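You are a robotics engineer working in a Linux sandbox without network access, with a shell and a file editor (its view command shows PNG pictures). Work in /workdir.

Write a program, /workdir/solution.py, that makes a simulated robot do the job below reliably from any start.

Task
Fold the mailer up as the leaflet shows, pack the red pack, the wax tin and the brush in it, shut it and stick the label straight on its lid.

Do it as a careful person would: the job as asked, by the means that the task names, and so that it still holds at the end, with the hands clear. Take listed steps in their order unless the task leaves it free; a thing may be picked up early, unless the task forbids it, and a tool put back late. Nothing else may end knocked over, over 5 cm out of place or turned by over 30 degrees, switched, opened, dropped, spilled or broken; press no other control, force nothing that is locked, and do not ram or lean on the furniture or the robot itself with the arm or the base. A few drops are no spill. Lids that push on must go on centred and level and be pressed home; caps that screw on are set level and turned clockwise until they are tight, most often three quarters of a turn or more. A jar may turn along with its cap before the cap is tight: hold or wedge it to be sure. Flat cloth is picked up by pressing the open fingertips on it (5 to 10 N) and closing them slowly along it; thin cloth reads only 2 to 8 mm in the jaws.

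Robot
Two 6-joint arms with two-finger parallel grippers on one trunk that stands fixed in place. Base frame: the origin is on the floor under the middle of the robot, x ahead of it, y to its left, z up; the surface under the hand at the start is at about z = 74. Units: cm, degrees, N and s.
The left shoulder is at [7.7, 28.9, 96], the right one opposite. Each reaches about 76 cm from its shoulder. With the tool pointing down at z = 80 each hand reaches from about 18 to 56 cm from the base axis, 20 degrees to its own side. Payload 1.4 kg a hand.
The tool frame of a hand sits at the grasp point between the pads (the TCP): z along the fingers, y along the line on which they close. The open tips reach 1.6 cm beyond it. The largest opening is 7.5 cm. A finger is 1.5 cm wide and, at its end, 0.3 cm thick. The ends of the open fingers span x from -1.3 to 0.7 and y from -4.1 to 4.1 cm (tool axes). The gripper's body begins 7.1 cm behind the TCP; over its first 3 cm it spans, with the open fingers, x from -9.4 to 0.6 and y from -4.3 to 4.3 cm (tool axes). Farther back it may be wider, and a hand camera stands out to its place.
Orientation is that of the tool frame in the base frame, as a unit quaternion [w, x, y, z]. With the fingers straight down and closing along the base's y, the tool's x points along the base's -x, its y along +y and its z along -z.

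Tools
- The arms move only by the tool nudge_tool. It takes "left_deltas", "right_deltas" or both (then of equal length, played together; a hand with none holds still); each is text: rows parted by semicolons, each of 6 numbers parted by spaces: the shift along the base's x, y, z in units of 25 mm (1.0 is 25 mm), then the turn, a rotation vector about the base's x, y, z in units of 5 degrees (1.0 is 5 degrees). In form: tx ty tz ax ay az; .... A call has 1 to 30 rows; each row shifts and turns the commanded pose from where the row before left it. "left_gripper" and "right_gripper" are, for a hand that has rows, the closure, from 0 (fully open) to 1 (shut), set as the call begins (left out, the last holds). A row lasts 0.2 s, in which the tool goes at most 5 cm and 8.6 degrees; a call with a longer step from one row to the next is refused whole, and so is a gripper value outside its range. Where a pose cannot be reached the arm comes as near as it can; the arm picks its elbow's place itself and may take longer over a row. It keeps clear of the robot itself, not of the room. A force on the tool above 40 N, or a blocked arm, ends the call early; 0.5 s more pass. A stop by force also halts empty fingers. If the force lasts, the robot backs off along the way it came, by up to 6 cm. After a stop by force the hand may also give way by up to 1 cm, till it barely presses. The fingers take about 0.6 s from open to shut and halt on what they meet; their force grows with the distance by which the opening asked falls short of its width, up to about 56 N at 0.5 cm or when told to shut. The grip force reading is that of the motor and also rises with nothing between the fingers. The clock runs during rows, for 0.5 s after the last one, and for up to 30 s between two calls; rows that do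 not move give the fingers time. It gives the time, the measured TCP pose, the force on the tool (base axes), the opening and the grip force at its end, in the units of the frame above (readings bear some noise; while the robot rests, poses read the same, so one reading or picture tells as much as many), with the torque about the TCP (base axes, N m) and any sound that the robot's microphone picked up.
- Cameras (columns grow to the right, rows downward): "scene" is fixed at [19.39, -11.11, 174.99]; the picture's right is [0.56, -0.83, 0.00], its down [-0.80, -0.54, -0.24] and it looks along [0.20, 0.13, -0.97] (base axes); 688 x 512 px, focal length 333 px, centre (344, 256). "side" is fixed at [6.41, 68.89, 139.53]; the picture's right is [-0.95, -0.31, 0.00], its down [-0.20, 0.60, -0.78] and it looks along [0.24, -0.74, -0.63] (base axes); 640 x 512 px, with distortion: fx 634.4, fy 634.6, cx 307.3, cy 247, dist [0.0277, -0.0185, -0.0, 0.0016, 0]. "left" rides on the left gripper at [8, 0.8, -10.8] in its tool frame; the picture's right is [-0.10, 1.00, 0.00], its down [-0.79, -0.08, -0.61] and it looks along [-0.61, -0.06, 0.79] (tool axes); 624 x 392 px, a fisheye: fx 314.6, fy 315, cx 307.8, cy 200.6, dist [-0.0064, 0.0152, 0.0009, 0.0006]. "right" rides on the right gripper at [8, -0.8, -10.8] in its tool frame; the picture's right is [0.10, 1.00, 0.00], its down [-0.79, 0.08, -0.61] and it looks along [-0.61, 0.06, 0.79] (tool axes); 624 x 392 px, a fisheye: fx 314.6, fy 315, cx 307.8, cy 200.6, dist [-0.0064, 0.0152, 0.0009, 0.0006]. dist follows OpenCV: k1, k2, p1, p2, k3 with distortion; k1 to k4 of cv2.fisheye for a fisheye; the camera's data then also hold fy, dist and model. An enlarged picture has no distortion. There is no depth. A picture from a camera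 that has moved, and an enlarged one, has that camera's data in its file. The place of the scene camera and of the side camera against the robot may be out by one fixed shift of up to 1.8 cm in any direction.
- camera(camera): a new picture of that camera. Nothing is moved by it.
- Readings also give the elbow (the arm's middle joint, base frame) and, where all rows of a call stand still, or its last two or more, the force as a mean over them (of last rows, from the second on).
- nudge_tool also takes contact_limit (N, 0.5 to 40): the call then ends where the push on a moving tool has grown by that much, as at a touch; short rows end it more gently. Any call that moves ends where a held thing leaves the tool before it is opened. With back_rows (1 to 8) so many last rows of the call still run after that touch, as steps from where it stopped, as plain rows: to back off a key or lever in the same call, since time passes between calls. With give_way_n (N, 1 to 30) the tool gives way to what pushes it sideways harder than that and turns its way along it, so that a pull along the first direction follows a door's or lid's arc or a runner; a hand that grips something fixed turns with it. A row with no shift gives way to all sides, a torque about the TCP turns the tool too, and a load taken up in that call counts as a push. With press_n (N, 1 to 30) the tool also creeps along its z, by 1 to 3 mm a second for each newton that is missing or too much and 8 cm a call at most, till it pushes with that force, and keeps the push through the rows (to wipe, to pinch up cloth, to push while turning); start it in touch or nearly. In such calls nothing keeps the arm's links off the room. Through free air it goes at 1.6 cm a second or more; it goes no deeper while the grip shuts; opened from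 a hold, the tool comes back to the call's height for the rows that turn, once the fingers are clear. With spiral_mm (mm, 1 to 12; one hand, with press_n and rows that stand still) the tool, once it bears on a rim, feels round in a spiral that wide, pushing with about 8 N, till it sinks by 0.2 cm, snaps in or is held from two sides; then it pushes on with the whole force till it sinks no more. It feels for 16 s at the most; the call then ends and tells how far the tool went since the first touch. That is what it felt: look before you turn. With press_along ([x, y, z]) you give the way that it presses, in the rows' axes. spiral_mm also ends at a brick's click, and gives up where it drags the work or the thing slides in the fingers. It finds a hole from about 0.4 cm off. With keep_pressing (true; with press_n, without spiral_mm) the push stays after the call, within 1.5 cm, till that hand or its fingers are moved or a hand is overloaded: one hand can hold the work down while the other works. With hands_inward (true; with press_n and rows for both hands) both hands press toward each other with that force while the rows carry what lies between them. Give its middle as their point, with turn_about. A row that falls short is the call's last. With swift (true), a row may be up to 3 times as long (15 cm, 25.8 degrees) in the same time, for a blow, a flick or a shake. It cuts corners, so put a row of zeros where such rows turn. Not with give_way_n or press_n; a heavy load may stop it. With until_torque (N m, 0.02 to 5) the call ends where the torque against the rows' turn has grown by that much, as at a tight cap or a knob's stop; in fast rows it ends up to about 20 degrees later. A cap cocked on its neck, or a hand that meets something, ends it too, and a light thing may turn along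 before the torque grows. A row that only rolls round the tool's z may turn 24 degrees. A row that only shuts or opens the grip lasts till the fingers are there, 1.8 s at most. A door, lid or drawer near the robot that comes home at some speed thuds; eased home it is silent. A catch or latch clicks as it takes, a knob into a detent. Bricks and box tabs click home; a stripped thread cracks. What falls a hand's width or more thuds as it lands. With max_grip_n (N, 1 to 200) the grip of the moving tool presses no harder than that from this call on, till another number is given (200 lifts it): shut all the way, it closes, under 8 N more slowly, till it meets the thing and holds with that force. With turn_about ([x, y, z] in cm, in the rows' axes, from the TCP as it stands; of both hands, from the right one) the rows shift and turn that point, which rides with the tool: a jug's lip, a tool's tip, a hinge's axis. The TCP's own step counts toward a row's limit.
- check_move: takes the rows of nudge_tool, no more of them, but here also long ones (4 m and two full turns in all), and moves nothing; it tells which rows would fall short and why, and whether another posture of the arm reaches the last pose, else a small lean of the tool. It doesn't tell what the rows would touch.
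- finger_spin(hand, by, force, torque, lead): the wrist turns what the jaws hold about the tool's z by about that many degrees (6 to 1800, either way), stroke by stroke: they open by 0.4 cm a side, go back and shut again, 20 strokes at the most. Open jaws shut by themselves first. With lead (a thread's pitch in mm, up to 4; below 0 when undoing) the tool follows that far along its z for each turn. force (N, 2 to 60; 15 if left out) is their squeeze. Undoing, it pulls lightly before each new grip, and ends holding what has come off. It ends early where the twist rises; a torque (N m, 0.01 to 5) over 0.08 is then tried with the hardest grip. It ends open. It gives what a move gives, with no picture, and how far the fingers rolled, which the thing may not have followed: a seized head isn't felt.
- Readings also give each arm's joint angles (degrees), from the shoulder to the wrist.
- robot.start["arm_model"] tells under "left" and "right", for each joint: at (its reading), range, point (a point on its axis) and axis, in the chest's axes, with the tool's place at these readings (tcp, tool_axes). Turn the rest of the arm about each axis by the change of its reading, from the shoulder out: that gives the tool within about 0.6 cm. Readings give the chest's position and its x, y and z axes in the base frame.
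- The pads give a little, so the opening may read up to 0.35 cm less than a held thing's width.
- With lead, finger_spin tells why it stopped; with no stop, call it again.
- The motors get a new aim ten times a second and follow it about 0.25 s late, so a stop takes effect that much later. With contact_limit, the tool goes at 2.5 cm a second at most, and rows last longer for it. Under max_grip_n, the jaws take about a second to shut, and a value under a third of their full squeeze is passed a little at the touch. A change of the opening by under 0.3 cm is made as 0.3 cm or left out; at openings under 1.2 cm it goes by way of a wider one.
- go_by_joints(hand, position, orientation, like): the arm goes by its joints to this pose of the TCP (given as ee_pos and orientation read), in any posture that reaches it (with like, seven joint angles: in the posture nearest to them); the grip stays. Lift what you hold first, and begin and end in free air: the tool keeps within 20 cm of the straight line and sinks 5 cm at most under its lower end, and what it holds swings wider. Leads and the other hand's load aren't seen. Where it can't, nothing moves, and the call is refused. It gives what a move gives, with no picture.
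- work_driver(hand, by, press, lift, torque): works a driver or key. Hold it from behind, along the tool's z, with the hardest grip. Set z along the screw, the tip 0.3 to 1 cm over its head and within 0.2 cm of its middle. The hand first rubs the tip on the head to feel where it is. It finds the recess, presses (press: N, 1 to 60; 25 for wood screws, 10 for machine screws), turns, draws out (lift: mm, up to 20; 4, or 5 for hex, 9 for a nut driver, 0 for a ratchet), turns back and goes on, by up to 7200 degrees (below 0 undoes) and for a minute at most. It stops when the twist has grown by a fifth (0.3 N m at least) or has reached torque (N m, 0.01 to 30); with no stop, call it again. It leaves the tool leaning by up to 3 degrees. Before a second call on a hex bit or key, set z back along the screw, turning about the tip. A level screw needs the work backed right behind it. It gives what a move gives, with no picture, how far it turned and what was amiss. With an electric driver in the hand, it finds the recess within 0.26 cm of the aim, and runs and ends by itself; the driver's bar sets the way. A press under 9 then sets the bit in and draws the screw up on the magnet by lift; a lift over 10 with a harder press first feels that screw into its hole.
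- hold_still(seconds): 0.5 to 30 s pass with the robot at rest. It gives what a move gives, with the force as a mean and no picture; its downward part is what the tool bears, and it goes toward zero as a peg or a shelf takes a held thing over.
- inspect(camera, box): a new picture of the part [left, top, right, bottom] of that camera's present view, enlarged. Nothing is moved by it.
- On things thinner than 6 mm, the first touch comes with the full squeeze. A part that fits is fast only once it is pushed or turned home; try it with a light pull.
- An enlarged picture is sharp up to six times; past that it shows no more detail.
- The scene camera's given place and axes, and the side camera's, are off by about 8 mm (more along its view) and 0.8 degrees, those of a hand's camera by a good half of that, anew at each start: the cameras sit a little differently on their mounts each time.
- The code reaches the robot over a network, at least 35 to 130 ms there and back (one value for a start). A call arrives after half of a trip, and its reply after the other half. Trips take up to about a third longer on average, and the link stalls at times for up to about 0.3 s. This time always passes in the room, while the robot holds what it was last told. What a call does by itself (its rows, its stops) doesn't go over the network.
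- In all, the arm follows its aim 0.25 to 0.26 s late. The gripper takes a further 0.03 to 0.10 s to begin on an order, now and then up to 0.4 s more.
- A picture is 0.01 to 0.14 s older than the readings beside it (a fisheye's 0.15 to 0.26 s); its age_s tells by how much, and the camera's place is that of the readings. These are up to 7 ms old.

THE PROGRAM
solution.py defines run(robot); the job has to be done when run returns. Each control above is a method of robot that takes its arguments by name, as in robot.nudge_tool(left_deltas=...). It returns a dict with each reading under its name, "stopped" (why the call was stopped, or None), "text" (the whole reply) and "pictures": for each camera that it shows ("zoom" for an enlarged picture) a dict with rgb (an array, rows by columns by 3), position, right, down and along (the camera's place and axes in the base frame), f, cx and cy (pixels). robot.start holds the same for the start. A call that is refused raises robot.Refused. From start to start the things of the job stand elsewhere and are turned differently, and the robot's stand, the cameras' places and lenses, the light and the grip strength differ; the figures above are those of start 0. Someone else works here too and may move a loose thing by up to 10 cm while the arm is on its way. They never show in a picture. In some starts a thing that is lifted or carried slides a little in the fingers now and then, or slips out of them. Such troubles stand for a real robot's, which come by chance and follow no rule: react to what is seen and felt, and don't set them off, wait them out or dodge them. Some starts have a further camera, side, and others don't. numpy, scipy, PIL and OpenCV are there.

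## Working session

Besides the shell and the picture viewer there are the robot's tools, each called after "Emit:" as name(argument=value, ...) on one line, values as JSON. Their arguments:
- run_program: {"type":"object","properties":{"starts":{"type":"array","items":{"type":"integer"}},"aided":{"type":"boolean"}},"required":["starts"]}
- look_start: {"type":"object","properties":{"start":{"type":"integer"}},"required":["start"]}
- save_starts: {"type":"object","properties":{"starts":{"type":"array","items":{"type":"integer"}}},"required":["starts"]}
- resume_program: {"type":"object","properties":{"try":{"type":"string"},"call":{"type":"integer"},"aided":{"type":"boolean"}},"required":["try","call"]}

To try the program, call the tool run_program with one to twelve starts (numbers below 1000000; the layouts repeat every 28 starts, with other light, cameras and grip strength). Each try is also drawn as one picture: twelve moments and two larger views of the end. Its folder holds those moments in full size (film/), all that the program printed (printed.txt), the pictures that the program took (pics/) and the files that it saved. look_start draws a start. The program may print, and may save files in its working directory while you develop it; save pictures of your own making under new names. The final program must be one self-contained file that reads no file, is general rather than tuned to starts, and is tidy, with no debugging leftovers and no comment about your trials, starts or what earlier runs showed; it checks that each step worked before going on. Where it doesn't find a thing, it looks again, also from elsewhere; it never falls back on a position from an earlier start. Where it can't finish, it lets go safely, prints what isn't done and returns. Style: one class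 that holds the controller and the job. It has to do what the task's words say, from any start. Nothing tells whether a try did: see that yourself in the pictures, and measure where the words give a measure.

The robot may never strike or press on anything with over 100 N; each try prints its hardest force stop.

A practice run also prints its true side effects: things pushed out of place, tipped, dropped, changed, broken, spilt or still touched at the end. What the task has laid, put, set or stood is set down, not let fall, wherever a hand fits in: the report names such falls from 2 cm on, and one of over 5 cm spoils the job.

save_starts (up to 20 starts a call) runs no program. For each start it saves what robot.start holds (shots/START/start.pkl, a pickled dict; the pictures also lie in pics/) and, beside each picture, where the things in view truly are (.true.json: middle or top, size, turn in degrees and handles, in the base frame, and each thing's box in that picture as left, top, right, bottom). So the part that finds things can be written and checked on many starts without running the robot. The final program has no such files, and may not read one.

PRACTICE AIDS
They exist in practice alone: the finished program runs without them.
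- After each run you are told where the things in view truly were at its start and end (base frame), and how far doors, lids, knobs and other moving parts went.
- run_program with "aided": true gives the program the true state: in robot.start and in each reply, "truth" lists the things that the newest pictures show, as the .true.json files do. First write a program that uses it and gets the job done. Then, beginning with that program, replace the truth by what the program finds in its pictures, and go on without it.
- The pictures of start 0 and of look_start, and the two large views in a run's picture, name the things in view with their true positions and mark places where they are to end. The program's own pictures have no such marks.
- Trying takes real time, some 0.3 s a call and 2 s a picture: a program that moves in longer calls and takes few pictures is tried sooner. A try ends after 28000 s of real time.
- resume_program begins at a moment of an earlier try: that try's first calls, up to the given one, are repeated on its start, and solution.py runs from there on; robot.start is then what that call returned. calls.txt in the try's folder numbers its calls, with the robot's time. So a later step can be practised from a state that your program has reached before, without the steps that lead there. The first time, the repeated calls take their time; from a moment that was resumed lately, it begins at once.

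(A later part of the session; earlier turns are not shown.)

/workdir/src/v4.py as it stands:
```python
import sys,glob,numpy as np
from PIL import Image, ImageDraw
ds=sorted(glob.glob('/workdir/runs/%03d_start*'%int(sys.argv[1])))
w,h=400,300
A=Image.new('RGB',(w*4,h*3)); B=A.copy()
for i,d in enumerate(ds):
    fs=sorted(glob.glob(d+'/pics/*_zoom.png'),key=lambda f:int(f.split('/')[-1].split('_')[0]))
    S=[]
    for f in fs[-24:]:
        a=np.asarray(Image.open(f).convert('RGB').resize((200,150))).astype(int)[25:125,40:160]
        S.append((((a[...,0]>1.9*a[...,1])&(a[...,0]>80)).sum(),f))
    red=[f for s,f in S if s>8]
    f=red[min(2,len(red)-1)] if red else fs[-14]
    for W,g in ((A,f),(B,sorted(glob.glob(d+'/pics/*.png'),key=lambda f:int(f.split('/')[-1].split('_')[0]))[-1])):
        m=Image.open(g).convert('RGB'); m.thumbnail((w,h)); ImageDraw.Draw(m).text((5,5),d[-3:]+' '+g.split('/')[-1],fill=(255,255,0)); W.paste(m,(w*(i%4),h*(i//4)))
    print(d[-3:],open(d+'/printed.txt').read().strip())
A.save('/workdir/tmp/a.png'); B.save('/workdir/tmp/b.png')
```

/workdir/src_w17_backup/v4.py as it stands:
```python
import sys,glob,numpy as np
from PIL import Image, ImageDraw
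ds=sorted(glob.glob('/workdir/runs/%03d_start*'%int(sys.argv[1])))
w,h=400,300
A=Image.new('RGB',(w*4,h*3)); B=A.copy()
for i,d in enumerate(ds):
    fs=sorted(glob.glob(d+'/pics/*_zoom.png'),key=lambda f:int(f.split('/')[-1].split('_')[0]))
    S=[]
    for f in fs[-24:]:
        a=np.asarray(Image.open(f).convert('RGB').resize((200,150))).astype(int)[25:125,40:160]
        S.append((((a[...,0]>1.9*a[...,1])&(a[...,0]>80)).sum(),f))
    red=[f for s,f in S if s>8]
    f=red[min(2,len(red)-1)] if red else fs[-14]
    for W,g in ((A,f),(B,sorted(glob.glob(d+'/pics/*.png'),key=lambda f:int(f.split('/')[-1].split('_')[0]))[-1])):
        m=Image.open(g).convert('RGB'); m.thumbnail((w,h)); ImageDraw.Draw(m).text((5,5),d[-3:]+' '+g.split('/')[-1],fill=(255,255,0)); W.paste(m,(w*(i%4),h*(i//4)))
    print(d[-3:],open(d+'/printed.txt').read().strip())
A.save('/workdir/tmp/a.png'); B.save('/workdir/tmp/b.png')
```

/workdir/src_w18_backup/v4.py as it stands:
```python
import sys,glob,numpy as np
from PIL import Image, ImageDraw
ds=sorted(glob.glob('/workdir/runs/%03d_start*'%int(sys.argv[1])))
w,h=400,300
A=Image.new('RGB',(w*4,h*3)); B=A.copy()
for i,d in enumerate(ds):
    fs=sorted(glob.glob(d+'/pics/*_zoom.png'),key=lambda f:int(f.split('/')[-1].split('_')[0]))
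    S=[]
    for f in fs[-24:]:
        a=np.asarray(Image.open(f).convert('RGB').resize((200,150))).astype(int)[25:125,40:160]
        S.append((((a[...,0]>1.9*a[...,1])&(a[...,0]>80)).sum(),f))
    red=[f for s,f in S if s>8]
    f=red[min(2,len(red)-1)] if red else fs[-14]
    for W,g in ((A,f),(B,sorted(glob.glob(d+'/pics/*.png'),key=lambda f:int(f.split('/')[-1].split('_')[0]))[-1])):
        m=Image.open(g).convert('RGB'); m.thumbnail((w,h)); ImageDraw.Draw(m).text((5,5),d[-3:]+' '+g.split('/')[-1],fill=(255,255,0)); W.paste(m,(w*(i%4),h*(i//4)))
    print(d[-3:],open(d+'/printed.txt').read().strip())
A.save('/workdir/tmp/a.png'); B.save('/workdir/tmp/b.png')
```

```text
truly, at the start (base frame, cm): mailer middle [28.1, 9.2, 74.1], turned -63.0 degrees; red pack middle [43.7, -18.5, 74.8], turned -158.0 degrees; mailer inside top [28.5, 9.4, 74.3], turned -63.0 degrees; wax tin middle [27.7, -25.0, 74.8], turned -5.0 degrees; brush middle [49.5, -28.5, 74.9], turned -167.0 degrees; label middle [25.2, 37.0, 81.5], turned -70.0 degrees; mailer front wall middle [20.3, 5.3, 74.1], turned to 0.0 degrees (shut 90.0, open 0.0); mailer back wall middle [36.0, 13.2, 74.1], turned to -0.0 degrees (shut 90.0, open 0.0); mailer right inner wall middle [37.0, -8.6, 74.1], turned to 0.0 degrees (shut 90.0, open 0.0); mailer right front ear middle [25.7, -5.4, 74.1], turned to -0.0 degrees (shut 90.0, open 0.0); mailer right wall top middle [35.5, -5.5, 74.1], turned to 0.0 degrees (shut 90.0, open 0.0); mailer right outer wall middle [33.9, -2.4, 74.1], turned to -0.0 degrees (shut 90.0, open 0.0); mailer left outer wall middle [22.3, 20.9, 74.1], turned to -0.0 degrees (shut 90.0, open 0.0); mailer left front ear middle [15.0, 16.1, 74.1], turned to -0.0 degrees (shut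 90.0, open 0.0); mailer right back ear middle [41.2, 2.4, 74.1], turned to 0.0 degrees (shut 90.0, open 0.0); mailer left back ear middle [30.5, 23.8, 74.1], turned to 0.0 degrees (shut 90.0, open 0.0)
truly, at the end (base frame, cm): mailer middle [41.7, -7.1, 74.1], turned -90.0 degrees; red pack middle [41.7, -2.0, 75.1], turned -89.0 degrees; mailer inside top [42.1, -7.1, 74.3], turned -90.0 degrees; wax tin middle [42.1, -6.8, 75.1], turned -65.0 degrees; brush middle [42.3, -12.1, 75.2], turned -92.0 degrees; label middle [40.4, -7.1, 80.3], turned -90.0 degrees; label feeder middle [29.0, 38.4, 77.7], turned -70.0 degrees; mailer right wall top middle [41.6, -16.6, 80.5], turned to 85.9 degrees (shut 90.0, open 0.0); mailer right front ear middle [38.4, -16.6, 77.2], turned to 89.5 degrees (shut 90.0, open 0.0); mailer right outer wall middle [41.6, -17.0, 77.3], turned to 89.6 degrees (shut 90.0, open 0.0); mailer right inner wall middle [41.6, -16.2, 77.4], turned to 93.4 degrees (shut 90.0, open 0.0); mailer right lid wing middle [41.7, -15.3, 78.0], turned to 103.3 degrees (shut 90.0, open 0.0); mailer right back ear middle [44.7, -16.6, 77.1], turned to 89.5 degrees (shut 90.0, open 0.0); mailer lid middle [41.7, -7.1, 80.2], turned to 91.2 degrees (shut 90.0, open 0.0); mailer front wall middle [36.0, -7.1, 77.3], turned to 89.2 degrees (shut 90.0, open 0.0); mailer tuck flap middle [36.3, -7.1, 77.2], turned to 88.4 degrees (shut 90.0, open 0.0)
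truly, parts that move: mailer front wall turns from 90 (shut) to 0 (open) degrees: 0 at the start, 0 to 145.3 on the way, 89.2 at the end; mailer back wall turns from 90 (shut) to 0 (open) degrees: -0 at the start, -0 to 92.4 on the way, 91.2 at the end; mailer right inner wall turns from 90 (shut) to 0 (open) degrees: 0 at the start, 0 to 94.8 on the way, 93.4 at the end; mailer right front ear turns from 90 (shut) to 0 (open) degrees: -0 at the start, -24.4 to 172 on the way, 89.5 at the end; mailer right wall top turns from 90 (shut) to 0 (open) degrees: 0 at the start, 0 to 98.6 on the way, 85.9 at the end; mailer right outer wall turns from 90 (shut) to 0 (open) degrees: -0 at the start, -0.2 to 90.5 on the way, 89.6 at the end; mailer left outer wall turns from 90 (shut) to 0 (open) degrees: -0 at the start, -0 to 90.4 on the way, 89.6 at the end; mailer left front ear turns from 90 (shut) to 0 (open) degrees: -0 at the start, -24.4 to 172 on the way, 89.5 at the end

start 294: the program ran to its end; ended at 2010 s after 1150 calls; force stops 0; side effects: none; picture: runs/161_start294/film.png
truly, at the start (base frame, cm): mailer middle [27.2, 16.4, 74.1], turned -111.0 degrees; red pack middle [52.1, -19.0, 74.8], turned 16.0 degrees; mailer inside top [27.6, 16.3, 74.3], turned -111.0 degrees; wax tin middle [34.4, -13.0, 74.8], turned -175.0 degrees; brush middle [42.8, -9.8, 74.9], turned -169.0 degrees; label middle [32.1, 49.1, 81.5], turned -57.0 degrees; mailer left outer wall middle [31.8, 28.6, 74.1], turned to -0.0 degrees (shut 90.0, open 0.0); mailer left wall top middle [33.0, 31.9, 74.1], turned to 0.0 degrees (shut 90.0, open 0.0); mailer left front ear middle [23.3, 30.7, 74.1], turned to -0.0 degrees (shut 90.0, open 0.0);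 mailer left back ear middle [39.5, 24.6, 74.1], turned to 0.0 degrees (shut 90.0, open 0.0); mailer left inner wall middle [34.2, 35.1, 74.1], turned to 0.0 degrees (shut 90.0, open 0.0); mailer front wall middle [19.0, 19.5, 74.1], turned to 0.0 degrees (shut 90.0, open 0.0); mailer back wall middle [35.5, 13.3, 74.1], turned to -0.0 degrees (shut 90.0, open 0.0); mailer left lid wing middle [47.4, 20.6, 74.1], turned to 0.0 degrees (shut 90.0, open 0.0); mailer lid middle [43.5, 10.3, 74.1], turned to -0.0 degrees (shut 90.0, open 0.0); mailer right outer wall middle [22.7, 4.3, 74.1], turned to -0.0 degrees (shut 90.0, open 0.0)
truly, at the end (base frame, cm): mailer middle [41.7, -5.8, 74.1], turned -91.0 degrees; wax tin middle [41.9, -5.5, 75.1], turned 72.0 degrees; label middle [41.6, -5.7, 80.4], turned -88.0 degrees; label feeder middle [35.5, 51.2, 77.7], turned -57.0 degrees; mailer right wall top middle [41.6, -15.3, 80.5], turned to 81.7 degrees (shut 90.0, open 0.0); mailer right front ear middle [38.4, -15.3, 77.2], turned to 89.5 degrees (shut 90.0, open 0.0); mailer right outer wall middle [41.6, -15.6, 77.3], turned to 89.6 degrees (shut 90.0, open 0.0); mailer right inner wall middle [41.6, -14.9, 77.4], turned to 97.5 degrees (shut 90.0, open 0.0); mailer right lid wing middle [41.7, -14.0, 78.0], turned to 103.3 degrees (shut 90.0, open 0.0); mailer right back ear middle [44.7, -15.3, 77.1], turned to 89.5 degrees (shut 90.0, open 0.0); mailer lid middle [41.7, -5.8, 80.2], turned to 91.2 degrees (shut 90.0, open 0.0); mailer front wall middle [36.0, -5.7, 77.3], turned to 89.2 degrees (shut 90.0, open 0.0); mailer tuck flap middle [36.3, -5.7, 77.2], turned to 88.4 degrees (shut 90.0, open 0.0); mailer left wall top middle [41.8, 3.7, 80.5], turned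 to 80.6 degrees (shut 90.0, open 0.0); mailer left front ear middle [38.6, 3.8, 77.2], turned to 89.5 degrees (shut 90.0, open 0.0); mailer left outer wall middle [41.8, 4.1, 77.3], turned to 89.6 degrees (shut 90.0, open 0.0)
truly, parts that move: mailer left outer wall turns from 90 (shut) to 0 (open) degrees: -0 at the start, -0 to 90.4 on the way, 89.6 at the end; mailer left wall top turns from 90 (shut) to 0 (open) degrees: 0 at the start, 0 to 99.3 on the way, 80.6 at the end; mailer left front ear turns from 90 (shut) to 0 (open) degrees: -0 at the start, -15.8 to 172 on the way, 89.5 at the end; mailer left back ear turns from 90 (shut) to 0 (open) degrees: 0 at the start, 0 to 172 on the way, 89.5 at the end; mailer left inner wall turns from 90 (shut) to 0 (open) degrees: 0 at the start, 0 to 107.9 on the way, 98.7 at the end; mailer front wall turns from 90 (shut) to 0 (open) degrees: 0 at the start, 0 to 142.2 on the way, 89.2 at the end; mailer back wall turns from 90 (shut) to 0 (open) degrees: -0 at the start, -0 to 92.4 on the way, 91.2 at the end; mailer left lid wing turns from 90 (shut) to 0 (open) degrees: 0 at the start, 0 to 172 on the way, 98 at the end

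start 298: the program ran to its end; ended at 1676 s after 930 calls; force stops 0; side effects: none; picture: runs/161_start298/film.png
truly, at the start (base frame, cm): mailer middle [22.3, -2.9, 74.1], turned -100.0 degrees; red pack middle [41.8, -22.2, 74.8], turned 131.0 degrees; mailer inside top [22.7, -2.9, 74.3], turned -100.0 degrees; wax tin middle [30.6, -28.8, 74.8], turned 38.0 degrees; brush middle [40.4, -34.5, 74.9], turned -9.0 degrees; label middle [39.9, 27.7, 81.5], turned -55.0 degrees; mailer left back ear middle [32.9, 7.4, 74.1], turned to 0.0 degrees (shut 90.0, open 0.0); mailer left outer wall middle [24.6, 9.9, 74.1], turned to -0.0 degrees (shut 90.0, open 0.0); mailer back wall middle [31.0, -4.4, 74.1], turned to -0.0 degrees (shut 90.0, open 0.0); mailer left wall top middle [25.2, 13.4, 74.1], turned to 0.0 degrees (shut 90.0, open 0.0); mailer left front ear middle [15.9, 10.5, 74.1], turned to -0.0 degrees (shut 90.0, open 0.0); mailer left inner wall middle [25.8, 16.7, 74.1], turned to 0.0 degrees (shut 90.0, open 0.0); mailer front wall middle [13.6, -1.3, 74.1], turned to 0.0 degrees (shut 90.0, open 0.0); mailer left lid wing middle [41.4, 4.9, 74.1], turned to 0.0 degrees (shut 90.0, open 0.0); mailer lid middle [39.5, -5.9, 74.1], turned to -0.0 degrees (shut 90.0, open 0.0); mailer right back ear middle [28.7, -16.2, 74.1], turned to 0.0 degrees (shut 90.0, open 0.0)
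truly, at the end (base frame, cm): mailer middle [41.9, -6.3, 74.1], turned -90.0 degrees; red pack middle [41.4, -1.0, 75.1], turned 94.0 degrees; mailer inside top [42.3, -6.3, 74.3], turned -90.0 degrees; wax tin middle [42.1, -5.8, 75.1], turned 76.0 degrees; brush middle [41.6, -11.1, 75.2], turned -90.0 degrees; label middle [42.1, -6.0, 80.4], turned -89.0 degrees; label feeder middle [43.2, 30.1, 77.7], turned -55.0 degrees; mailer right wall top middle [41.9, -15.9, 80.5], turned to 89.2 degrees (shut 90.0, open 0.0); mailer right outer wall middle [41.9, -16.2, 77.3], turned to 89.6 degrees (shut 90.0, open 0.0); mailer right inner wall middle [41.9, -15.5, 77.4], turned to 90.2 degrees (shut 90.0, open 0.0); mailer right lid wing middle [42.0, -14.5, 78.0], turned to 103.2 degrees (shut 90.0, open 0.0); mailer right back ear middle [45.0, -15.9, 77.1], turned to 89.5 degrees (shut 90.0, open 0.0); mailer lid middle [42.0, -6.3, 80.2], turned to 91.2 degrees (shut 90.0, open 0.0); mailer front wall middle [36.2, -6.3, 77.3], turned to 89.2 degrees (shut 90.0, open 0.0); mailer tuck flap middle [36.5, -6.3, 77.2], turned to 88.4 degrees (shut 90.0, open 0.0); mailer left wall top middle [41.9, 3.2, 80.5], turned to 80.5 degrees (shut 90.0, open 0.0)
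truly, parts that move: mailer left back ear turns from 90 (shut) to 0 (open) degrees: 0 at the start, -0.1 to 170.3 on the way, 89.5 at the end; mailer left outer wall turns from 90 (shut) to 0 (open) degrees: -0 at the start, -0.1 to 90.4 on the way, 89.6 at the end; mailer back wall turns from 90 (shut) to 0 (open) degrees: -0 at the start, -0.1 to 91.2 on the way, 91.2 at the end; mailer left wall top turns from 90 (shut) to 0 (open) degrees: 0 at the start, -0.1 to 99.4 on the way, 80.5 at the end; mailer left front ear turns from 90 (shut) to 0 (open) degrees: -0 at the start, -21 to 172 on the way, 89.5 at the end; mailer left inner wall turns from 90 (shut) to 0 (open) degrees: 0 at the start, 0 to 107.4 on the way, 98.8 at the end; mailer front wall turns from 90 (shut) to 0 (open) degrees: 0 at the start, 0 to 144.1 on the way, 89.2 at the end; mailer left lid wing turns from 90 (shut) to 0 (open) degrees: 0 at the start, 0 to 172 on the way, 98 at the end

start 332: the program ran to its end; ended at 1621 s after 915 calls; force stops 0; side effects: none; picture: runs/161_start332/film.png
truly, at the start (base frame, cm): mailer middle [29.9, 1.1, 74.1], turned -86.0 degrees; red pack middle [40.4, -26.3, 74.8], turned 82.0 degrees; mailer inside top [30.3, 1.1, 74.3], turned -86.0 degrees; wax tin middle [48.4, -21.0, 74.8], turned -97.0 degrees; brush middle [62.2, -14.6, 74.9], turned 41.0 degrees; label middle [48.5, 38.0, 81.5], turned -58.0 degrees; mailer right inner wall middle [31.3, -18.8, 74.1], turned to 0.0 degrees (shut 90.0, open 0.0); mailer right wall top middle [31.1, -15.4, 74.1], turned to 0.0 degrees (shut 90.0, open 0.0); mailer right outer wall middle [30.8, -11.9, 74.1], turned to -0.0 degrees (shut 90.0, open 0.0); mailer left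 outer wall middle [29.0, 14.0, 74.1], turned to -0.0 degrees (shut 90.0, open 0.0); mailer left wall top middle [28.8, 17.5, 74.1], turned to 0.0 degrees (shut 90.0, open 0.0); mailer right back ear middle [39.4, -10.3, 74.1], turned to 0.0 degrees (shut 90.0, open 0.0); mailer left back ear middle [37.7, 13.6, 74.1], turned to 0.0 degrees (shut 90.0, open 0.0); mailer left inner wall middle [28.5, 20.9, 74.1], turned to 0.0 degrees (shut 90.0, open 0.0); mailer right front ear middle [22.1, -11.5, 74.1], turned to -0.0 degrees (shut 90.0, open 0.0); mailer left front ear middle [20.5, 12.4, 74.1], turned to -0.0 degrees (shut 90.0, open 0.0)
truly, at the end (base frame, cm): mailer middle [41.9, -6.4, 74.1], turned -87.0 degrees; red pack middle [41.6, -1.0, 75.1], turned 91.0 degrees; mailer inside top [42.3, -6.4, 74.3], turned -87.0 degrees; wax tin middle [41.1, -5.9, 75.1], turned -106.0 degrees; brush middle [42.0, -11.2, 75.2], turned 92.0 degrees; label middle [42.0, -6.4, 80.4], turned -87.0 degrees; label feeder middle [52.0, 40.2, 77.7], turned -58.0 degrees; mailer right wall top middle [42.5, -15.9, 80.5], turned to 83.3 degrees (shut 90.0, open 0.0); mailer right front ear middle [39.3, -16.1, 77.2], turned to 89.5 degrees (shut 90.0, open 0.0); mailer right outer wall middle [42.5, -16.2, 77.3], turned to 89.6 degrees (shut 90.0, open 0.0); mailer right inner wall middle [42.5, -15.5, 77.4], turned to 96.0 degrees (shut 90.0, open 0.0); mailer right lid wing middle [42.5, -14.6, 78.0], turned to 103.2 degrees (shut 90.0, open 0.0); mailer right back ear middle [45.6, -15.7, 77.1], turned to 89.5 degrees (shut 90.0, open 0.0); mailer lid middle [42.0, -6.4, 80.2], turned to 91.2 degrees (shut 90.0, open 0.0); mailer front wall middle [36.3, -6.7, 77.3],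 turned to 89.2 degrees (shut 90.0, open 0.0); mailer tuck flap middle [36.6, -6.7, 77.2], turned to 88.4 degrees (shut 90.0, open 0.0)
truly, parts that move: mailer right inner wall turns from 90 (shut) to 0 (open) degrees: 0 at the start, 0 to 110.8 on the way, 96 at the end; mailer right wall top turns from 90 (shut) to 0 (open) degrees: 0 at the start, 0 to 97.3 on the way, 83.3 at the end; mailer right outer wall turns from 90 (shut) to 0 (open) degrees: -0 at the start, -0.1 to 90.5 on the way, 89.6 at the end; mailer left outer wall turns from 90 (shut) to 0 (open) degrees: -0 at the start, -0 to 90.4 on the way, 89.6 at the end; mailer left wall top turns from 90 (shut) to 0 (open) degrees: 0 at the start, 0 to 98.8 on the way, 80.2 at the end; mailer right back ear turns from 90 (shut) to 0 (open) degrees: 0 at the start, 0 to 170.2 on the way, 89.5 at the end; mailer left back ear turns from 90 (shut) to 0 (open) degrees: 0 at the start, 0 to 169.5 on the way, 89.5 at the end; mailer left inner wall turns from 90 (shut) to 0 (open) degrees: 0 at the start, 0 to 110.4 on the way, 99.1 at the end

start 333: the program ran to its end; ended at 1813 s after 1080 calls; force stops 0; side effects: none; picture: runs/161_start333/film.png
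truly, at the start (base frame, cm): mailer middle [27.3, 3.5, 74.1], turned -103.0 degrees; red pack middle [27.8, -27.4, 74.8], turned 45.0 degrees; mailer inside top [27.6, 3.4, 74.3], turned -103.0 degrees; wax tin middle [50.4, -20.5, 74.8], turned 153.0 degrees; brush middle [34.1, -39.7, 74.9], turned -15.0 degrees; label middle [40.8, 32.8, 81.5], turned -113.0 degrees; mailer left outer wall middle [30.2, 16.2, 74.1], turned to -0.0 degrees (shut 90.0, open 0.0); mailer left back ear middle [38.4, 13.2, 74.1], turned to 0.0 degrees (shut 90.0, open 0.0); mailer back wall middle [35.8, 1.5, 74.1], turned to -0.0 degrees (shut 90.0, open 0.0); mailer left wall top middle [31.0, 19.6, 74.1], turned to 0.0 degrees (shut 90.0, open 0.0); mailer left front ear middle [21.5, 17.1, 74.1], turned to -0.0 degrees (shut 90.0, open 0.0); mailer left inner wall middle [31.8, 22.9, 74.1], turned to 0.0 degrees (shut 90.0, open 0.0); mailer front wall middle [18.7, 5.5, 74.1], turned to 0.0 degrees (shut 90.0, open 0.0); mailer left lid wing middle [46.8, 10.3, 74.1], turned to 0.0 degrees (shut 90.0, open 0.0); mailer lid middle [44.2, -0.5, 74.1], turned to -0.0 degrees (shut 90.0, open 0.0); mailer right inner wall middle [22.7, -15.9, 74.1], turned to 0.0 degrees (shut 90.0, open 0.0)
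truly, at the end (base frame, cm): mailer middle [43.1, -5.9, 74.1], turned -102.0 degrees; red pack middle [44.4, -1.1, 75.1], turned 77.0 degrees; mailer inside top [43.5, -6.0, 74.3], turned -102.0 degrees; wax tin middle [43.6, -6.0, 75.1], turned 129.0 degrees; brush middle [42.3, -11.0, 75.2], turned -102.0 degrees; label middle [43.1, -5.9, 80.4], turned -101.0 degrees; label feeder middle [44.5, 31.3, 77.7], turned -113.0 degrees; mailer right wall top middle [41.1, -15.2, 80.4], turned to 90.8 degrees (shut 90.0, open 0.0); mailer right outer wall middle [41.1, -15.6, 77.3], turned to 89.6 degrees (shut 90.0, open 0.0); mailer right front ear middle [38.0, -14.6, 77.2], turned to 89.9 degrees (shut 90.0, open 0.0); mailer right inner wall middle [41.2, -14.9, 77.3], turned to 88.6 degrees (shut 90.0, open 0.0); mailer right back ear middle [44.1, -15.9, 77.1], turned to 89.5 degrees (shut 90.0, open 0.0); mailer right lid wing middle [41.5, -13.9, 78.0], turned to 103.2 degrees (shut 90.0, open 0.0); mailer lid middle [43.1, -5.9, 80.2], turned to 91.2 degrees (shut 90.0, open 0.0); mailer front wall middle [37.5, -4.8, 77.3], turned to 89.2 degrees (shut 90.0, open 0.0); mailer tuck flap middle [37.8, -4.8, 77.2], turned to 88.4 degrees (shut 90.0, open 0.0)
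truly, parts that move: mailer left outer wall turns from 90 (shut) to 0 (open) degrees: -0 at the start, -0 to 90.4 on the way, 89.6 at the end; mailer left back ear turns from 90 (shut) to 0 (open) degrees: 0 at the start, 0 to 172 on the way, 89.5 at the end; mailer back wall turns from 90 (shut) to 0 (open) degrees: -0 at the start, -0 to 91.2 on the way, 91.2 at the end; mailer left wall top turns from 90 (shut) to 0 (open) degrees: 0 at the start, 0 to 99.5 on the way, 91.2 at the end; mailer left front ear turns from 90 (shut) to 0 (open) degrees: -0 at the start, -20.3 to 172 on the way, 89.5 at the end; mailer left inner wall turns from 90 (shut) to 0 (open) degrees: 0 at the start, 0 to 107.6 on the way, 88.2 at the end; mailer front wall turns from 90 (shut) to 0 (open) degrees: 0 at the start, 0 to 143.8 on the way, 89.2 at the end; mailer left lid wing turns from 90 (shut) to 0 (open) degrees: 0 at the start, 0 to 172 on the way, 98.2 at the end

start 337: the program ran to its end; ended at 1852 s after 1057 calls; force stops 0; side effects: none; picture: runs/161_start337/film.png
truly, at the start (base frame, cm): mailer middle [26.6, -4.6, 74.1], turned -121.0 degrees; red pack middle [24.3, -34.7, 74.8], turned -85.0 degrees; mailer inside top [27.0, -4.8, 74.3], turned -121.0 degrees; wax tin middle [34.0, -39.0, 74.8], turned -96.0 degrees; brush middle [49.6, -31.1, 74.9], turned 109.0 degrees; label middle [43.6, 18.7, 81.5], turned -90.0 degrees; mailer front wall middle [19.1, -0.1, 74.1], turned to 0.0 degrees (shut 90.0, open 0.0); mailer left outer wall middle [33.3, 6.5, 74.1], turned to -0.0 degrees (shut 90.0, open 0.0); mailer back wall middle [34.2, -9.2, 74.1], turned to -0.0 degrees (shut 90.0, open 0.0); mailer left front ear middle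 [25.3, 10.1, 74.1], turned to -0.0 degrees (shut 90.0, open 0.0); mailer right inner wall middle [16.4, -21.7, 74.1], turned to 0.0 degrees (shut 90.0, open 0.0); mailer right back ear middle [27.9, -19.4, 74.1], turned to 0.0 degrees (shut 90.0, open 0.0); mailer left wall top middle [35.1, 9.5, 74.1], turned to 0.0 degrees (shut 90.0, open 0.0); mailer right wall top middle [18.2, -18.8, 74.1], turned to 0.0 degrees (shut 90.0, open 0.0); mailer left back ear middle [40.2, 1.2, 74.1], turned to 0.0 degrees (shut 90.0, open 0.0); mailer right lid wing middle [36.0, -23.1, 74.1], turned to 0.0 degrees (shut 90.0, open 0.0)
truly, at the end (base frame, cm): mailer middle [41.1, -4.3, 74.1], turned -91.0 degrees; red pack middle [41.9, 0.6, 75.1], turned -91.0 degrees; wax tin middle [41.6, -4.3, 75.1], turned -9.0 degrees; brush middle [41.8, -9.0, 75.2], turned 91.0 degrees; label middle [41.1, -4.5, 80.4], turned -94.0 degrees; mailer right wall top middle [41.0, -13.8, 80.5], turned to 81.1 degrees (shut 90.0, open 0.0); label feeder middle [47.7, 18.7, 77.7], turned -90.0 degrees; mailer right outer wall middle [41.0, -14.2, 77.3], turned to 89.6 degrees (shut 90.0, open 0.0); mailer right inner wall middle [41.0, -13.4, 77.5], turned to 98.2 degrees (shut 90.0, open 0.0); mailer right lid wing middle [41.1, -12.5, 78.0], turned to 103.2 degrees (shut 90.0, open 0.0); mailer right back ear middle [44.1, -13.9, 77.1], turned to 89.5 degrees (shut 90.0, open 0.0); mailer left wall top middle [41.2, 5.2, 80.5], turned to 84.3 degrees (shut 90.0, open 0.0); mailer lid middle [41.1, -4.3, 80.2], turned to 91.2 degrees (shut 90.0, open 0.0); mailer left front ear middle [38.0, 5.2, 77.2], turned to 89.5 degrees (shut 90.0, open 0.0); mailer left outer wall middle [41.2,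 5.5, 77.3], turned to 89.6 degrees (shut 90.0, open 0.0); mailer front wall middle [35.4, -4.2, 77.3], turned to 89.2 degrees (shut 90.0, open 0.0)
truly, parts that move: mailer front wall turns from 90 (shut) to 0 (open) degrees: 0 at the start, 0 to 147.1 on the way, 89.2 at the end; mailer left outer wall turns from 90 (shut) to 0 (open) degrees: -0 at the start, -0 to 90.4 on the way, 89.6 at the end; mailer back wall turns from 90 (shut) to 0 (open) degrees: -0 at the start, -0.1 to 91.2 on the way, 91.2 at the end; mailer left front ear turns from 90 (shut) to 0 (open) degrees: -0 at the start, -27.9 to 172 on the way, 89.5 at the end; mailer right inner wall turns from 90 (shut) to 0 (open) degrees: 0 at the start, 0 to 109.6 on the way, 98.2 at the end; mailer right back ear turns from 90 (shut) to 0 (open) degrees: 0 at the start, 0 to 170.4 on the way, 89.5 at the end; mailer left wall top turns from 90 (shut) to 0 (open) degrees: 0 at the start, 0 to 98.6 on the way, 84.3 at the end; mailer right wall top turns from 90 (shut) to 0 (open) degrees: 0 at the start, 0 to 99.2 on the way, 81.1 at the end
```

```bash
cd /workdir/src && ls; python3 v4.py 161; ls /workdir/runs/161_start287; cat /workdir/runs/161_start287/printed.txt | tail -30; ls /workdir/runs/161_start287/pics | grep png | head -80
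```

```text
cl.py
const.py
ctl.py
dry.py
e.py
e1.py
e2.py
e3.py
ed.py
final.sh
finish.py
fold.py
geo.py
harness.py
lg.sh
lib.py
mk.sh
model.py
off.py
p_.py
plan.py
r.sh
see.py
sight.py
t10.py
t11.py
t12.py
t13.py
t14.py
t15.py
t16.py
t17.py
t18.py
t19.py
t2.py
t20.py
t21.py
t22.py
t23.py
t24.py
t25.py
t26.py
t27.py
t28.py
t29.py
t3.py
t30.py
t31.py
t32.py
t33.py
t34.py
t35.py
t36.py
t37.py
t38.py
t39.py
t4.py
t5.py
t6.py
t7.py
t8.py
t9.py
tr.sh
v1.py
v2.py
v3.py
v4.py
283 
284 
285 
286 
287 
288 
289 
294 
298 
332 
333 
337 
calls.txt
film
film.png
pics
printed.txt
solution.py
000_left.png
000_right.png
000_scene.png
000_side.png
004_scene.png
005_left.png
006_right.png
010_left.png
012_left.png
015_left.png
017_left.png
020_left.png
022_left.png
025_left.png
027_left.png
030_left.png
032_left.png
035_left.png
038_left.png
042_right.png
044_right.png
047_right.png
049_right.png
052_right.png
054_right.png
057_right.png
059_right.png
062_right.png
064_right.png
067_right.png
069_right.png
073_left.png
076_left.png
077_zoom.png
079_zoom.png
082_left.png
084_left.png
087_left.png
089_left.png
091_left.png
095_right.png
097_right.png
100_right.png
102_right.png
104_right.png
107_scene.png
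110_left.png
113_right.png
116_right.png
118_right.png
120_right.png
122_right.png
125_right.png
127_right.png
138_right.png
147_right.png
149_right.png
151_right.png
156_right.png
165_right.png
172_right.png
175_right.png
177_right.png
179_right.png
188_right.png
218_zoom.png
219_left.png
220_right.png
237_zoom.png
238_left.png
239_right.png
252_zoom.png
253_left.png
254_right.png
272_zoom.png
273_left.png
274_right.png
287_zoom.png
288_left.png
289_right.png
```

```bash
cd /workdir/src && cat plan.py
```

```text
    # Making room, and packing

    def mailer_points(self, box):
        return carry(box, np.vstack([carry(panel_frame(name, self.folds), panel_points(name)) for name in PANELS]))

    def stage_poses(self, stage, box):
        for names, u, v, z, *angles in STAGES[stage][1]:
            for arm in map(self.arms.get, names):
                rotation = lean(arm, *angles)
                yield arm, box @ pose(vec(u, arm.side * v, z) - rotation @ TIP, rotation)

    def choose_place(self, stage):
        """The least cost and its place for the mailer at a stage: clear of what must stay, and in easy reach of both arms."""
        fixed = np.vstack([carry(self.things["label feeder"], np.vstack([solid_points("label feeder"), LABEL_END])), CHEST]
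                          + [carry(self.things["leaflet"], solid_points("leaflet") + (0, side, 0)) for side in (-20, 20)])
        tree, card, best = KDTree(fixed), self.mailer_points(np.eye(4))[::3], (np.inf, None)
        places = np.vstack([place_of(self.box), block(np.arange(27, 44), np.arange(-26, 13), np.arange(-20, 31, 10))])
        costs = (places - STAGES[stage][0]) ** 2 @ vec(0.15, 0.04, 0.015)
        costs[0] -= 2
        for index in np.argsort(costs):
            cost, box = costs[index], on_table(*places[index])
            if cost >= best[0]:
                break
            poses = list(self.stage_poses(stage, box))
            margin = 1.8 if index else 0.3
            if tree.query(carry(box, card), distance_upper_bound=2)[0].min() < margin:
                continue
            if any(clearance(arm.side, tool, 2, fixed) < 0.7 * margin for arm, tool in poses):
                continue
            for arm, tool in poses:
                angles = self.postures(arm, tool, 0.15) if cost < best[0] else None
                cost += np.inf if angles is None else 0.04 * max(0, angles[2] - 144) ** 2
            if cost < best[0]:
                best = cost, places[index]
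        return best

    def make_room(self, stage):
        """Choose the mailer's place for a stage and set aside the items that would be in the way."""
        _, place = self.choose_place(stage)
        if place is None:
            raise Trouble("there is no room to work on the %s" % stage)
        if not np.allclose(place, place_of(self.box)):
            self.locate_items()
        swept = [self.mailer_points(on_table(*stop)) for stop in np.linspace(place_of(self.box), place, 6)]
        swept = np.vstack(swept + [hand_corners(arm.side, tool, 4) for arm, tool in self.stage_poses(stage, on_table(*place))])
        swept = swept[swept[:, 2] < TABLE + 4]
        tree = KDTree(swept[:, :2])
        ahead = [name for name in ITEMS if name in self.things and tree.query(carry(self.things[name], SOLIDS[name])[:, :2])[0].min() < 1.8]
        for name in sorted(ahead, key=lambda name: self.things[name][0, 3]):
            with suppress(Trouble):
                self.carry_item(name, partial(self.spare_places, name, swept))
        return place

    def spare_places(self, name, *taken):
        """Free places on the table for an item, the handiest first."""
        self.locate_items(but=name)
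        others = [carry(frame, solid_points(other)) for other, frame in self.things.items() if other != name]
        taken = np.vstack([*taken, *others, self.mailer_points(self.box), CHEST])
        spots = GRID[::4, ::4][ndimage.minimum_filter(self.bare, 17)[::4, ::4]][:, :2]
        gaps, distances = KDTree(taken[:, :2]).query(spots)[0], np.linalg.norm(spots - self.right.points[0, :2], axis=1)
        costs = np.linalg.norm(spots - (53, -36), axis=1) + 15 * np.maximum(0, 7.5 - gaps)
        spots = [spots[index] for index in np.argsort(costs) if gaps[index] > 5.8 and 20 < distances[index] < 64]
        return [on_table(*spot, heading_of(spot - self.right.points[0, :2])) for spot in spots[:30] + spots[30:210:6]]

    def choose_grasp(self, name, targets, pitches):
        """A hold on an item with which the right arm can take it up and set it on one of the targets."""
        arm, frame = self.right, self.things[name]
        width, obstacles = min(7.5, 2 * SOLIDS[name][:, 1].max() + 2.8), self.obstacles(arm, name)
        for bend, shift, skew in product((149, 156), (0, 1.7, -1.7), (0, 18, -18)) if pitches is PITCHES else [(149, 0, 0)]:
            options = []
            for spin, pitch, roll in block(skew + np.arange(0, 360, 30 if name == "wax tin" else 180), pitches, (0, -12, 12)):
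                rotation = lean(arm, 0, pitch, roll)
                grasp = tip_at((0, 0, 0), rotation, (-0.25, 0, 1.1))
                grasp[2, 3] += 0.1 - carry(grasp, block((-1, 0.5), (-width / 2, width / 2), 1.6))[:, 2].min()
                tool = frame @ pose((shift, 0, 0), turn((0, 0, spin))) @ grasp
                gap = clearance(arm.side, tool, width, CHEST)
                angles = self.postures(arm, tool, 0.08) if gap > 0.8 else None
                if angles is not None and angles[2] < bend and room(arm, angles, width, obstacles[obstacles[:, 0] > 16]) > 0:
                    options.append((abs(roll) + abs(pitch - 30) / 5 + abs(angles[5]) / 20 + max(0, angles[2] - 135) + 15 / gap, tool, grasp))
            for _, tool, grasp in sorted(options, key=lambda option: option[0])[:6]:
                for target in targets:
                    if self.postures(arm, target @ grasp, 0.08) is not None and self.reaches(arm, pose(4.6 * UP) @ target @ grasp, width):
                        return tool, target, grasp, width
        return None

    def packed(self, name):
        return (name in self.things and self.folds["left outer wall"] > 80
                and np.all(np.abs(inverse(self.box) @ self.things[name])[:2, 3] < (5, 8.5)))

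    def set_down(self, arm, tool, height=4.6, aside=0.0):
        """Lower a held item, and tell whether it got down; just above the floor it may shift `aside` to nudge its neighbour over."""
        def gap():
            return (self.where(arm) - tool)[2, 3]

        shift = self.box[:3, 1] * aside
        self.travel(arm, pose(height * UP) @ tool, extra=0.4, within=0.2)
        self.go(arm, pose(UP) @ tool, 6)
        if gap() < 3.2:
            self.go(arm, [pose(0.7 * UP) @ tool, pose(shift + 0.7 * UP) @ tool, pose(shift + 0.1 * UP) @ tool], 3)
        if gap() > 1.3:
            self.relax(arm)
        return gap() < 3.2

    def check_free(self, name, target, grasp):
        """Hold an item over its spare place, and see that no other has come to lie there."""
        self.travel(self.right, pose(4.6 * UP) @ target @ grasp, extra=0.4)
        view = self.view("right")
        self.log('free', name, [round(area_of(view, other, carry(target, SOLIDS[name])), 1) for other in ITEMS if other != name])
        if any(area_of(view, other, carry(target, SOLIDS[name])) > 2 for other in ITEMS if other != name):
            self.bare &= np.linalg.norm(GRID - target[:3, 3], axis=-1) > 2
            raise Trouble("the place for the %s is taken" % name)

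    def carry_item(self, name, targets, pitches=PITCHES, height=4.6, aside=0.0):
        """Take an item up and set it down on one of `targets()`, by way of a spare place if no one hold suits both."""
        arm, size = self.right, 2 * SOLIDS[name][:, 1].max()
        for _ in range(8):
            if not self.packed(name):
                self.locate(name)
            if self.packed(name):
                return
            direct = self.choose_grasp(name, targets(), pitches)
            plan = direct or self.choose_grasp(name, self.spare_places(name), PITCHES)
            if plan is None:
                break
            tool, target, grasp, width = plan
            try:
                self.travel(arm, pose(UP) @ tool @ pose(-2.5 * UP), width, max_grip_n=200, within=0.2)
                if self.has_moved(name):
                    continue
                self.go(arm, pose(0.4 * UP) @ tool, 5, rest=0)
                self.go(arm, pose(-0.3 * UP) @ tool, 3, 3)
                self.log('table', (self.where(arm) - tool)[:3, 3].round(1))
                self.relax(arm)
                self.jaws(arm, 0, 14 if name == "red pack" else 28)
                self.held(arm, size - 0.7, size + 0.35)
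                del self.things[name]
                self.go(arm, pose(1.5 * UP) @ tool @ pose(-3.5 * UP), 8)
                if direct and pitches is not PITCHES:
                    with suppress(Trouble):
                        self.travel(arm, self.box @ pose((0, -19, 4.6)) @ grasp, extra=0.4)
                    self.held(arm, size - 0.9, size + 0.6)
                else:
                    self.check_free(name, target, grasp)
                if not self.set_down(arm, target @ grasp, *((height, aside) if direct else ())):
                    self.rise(arm, 4)
                    raise Trouble("the %s came to rest on something" % name)
                self.held(arm, size - 0.9, size + 0.6)
                self.things[name] = target
            except Trouble:
                direct = None
                if name not in self.things and arm.width > 1:
                    self.set_down(arm, tool)
            self.jaws(arm, arm.width + 0.55)
            self.rise(arm, height)
            if direct:
                return
        raise Trouble("the %s could not be moved" % name)

    def put_in(self, name, v, aside):
        self.stand_by(self.right)
        self.retry(partial(self.look, "lid"))
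        self.park(self.left)
        self.carry_item(name, lambda: [self.box @ pose((0.3, v, CARD))], (32, 38), 8, aside)

    def pack(self):
        def draw_near():
            if not np.allclose(self.make_room("lid"), place_of(self.box)):
                self.take_side("lid")
                self.let_go(self.right, 3.5, 3, 5)
                self.overlook()

        self.retry(draw_near)
        for name, v, aside in zip(ITEMS, (4.6, -1.8, -5.3), (0, 1.4, 0)):
            self.retry(partial(self.put_in, name, v, aside))
            del self.things[name]
```

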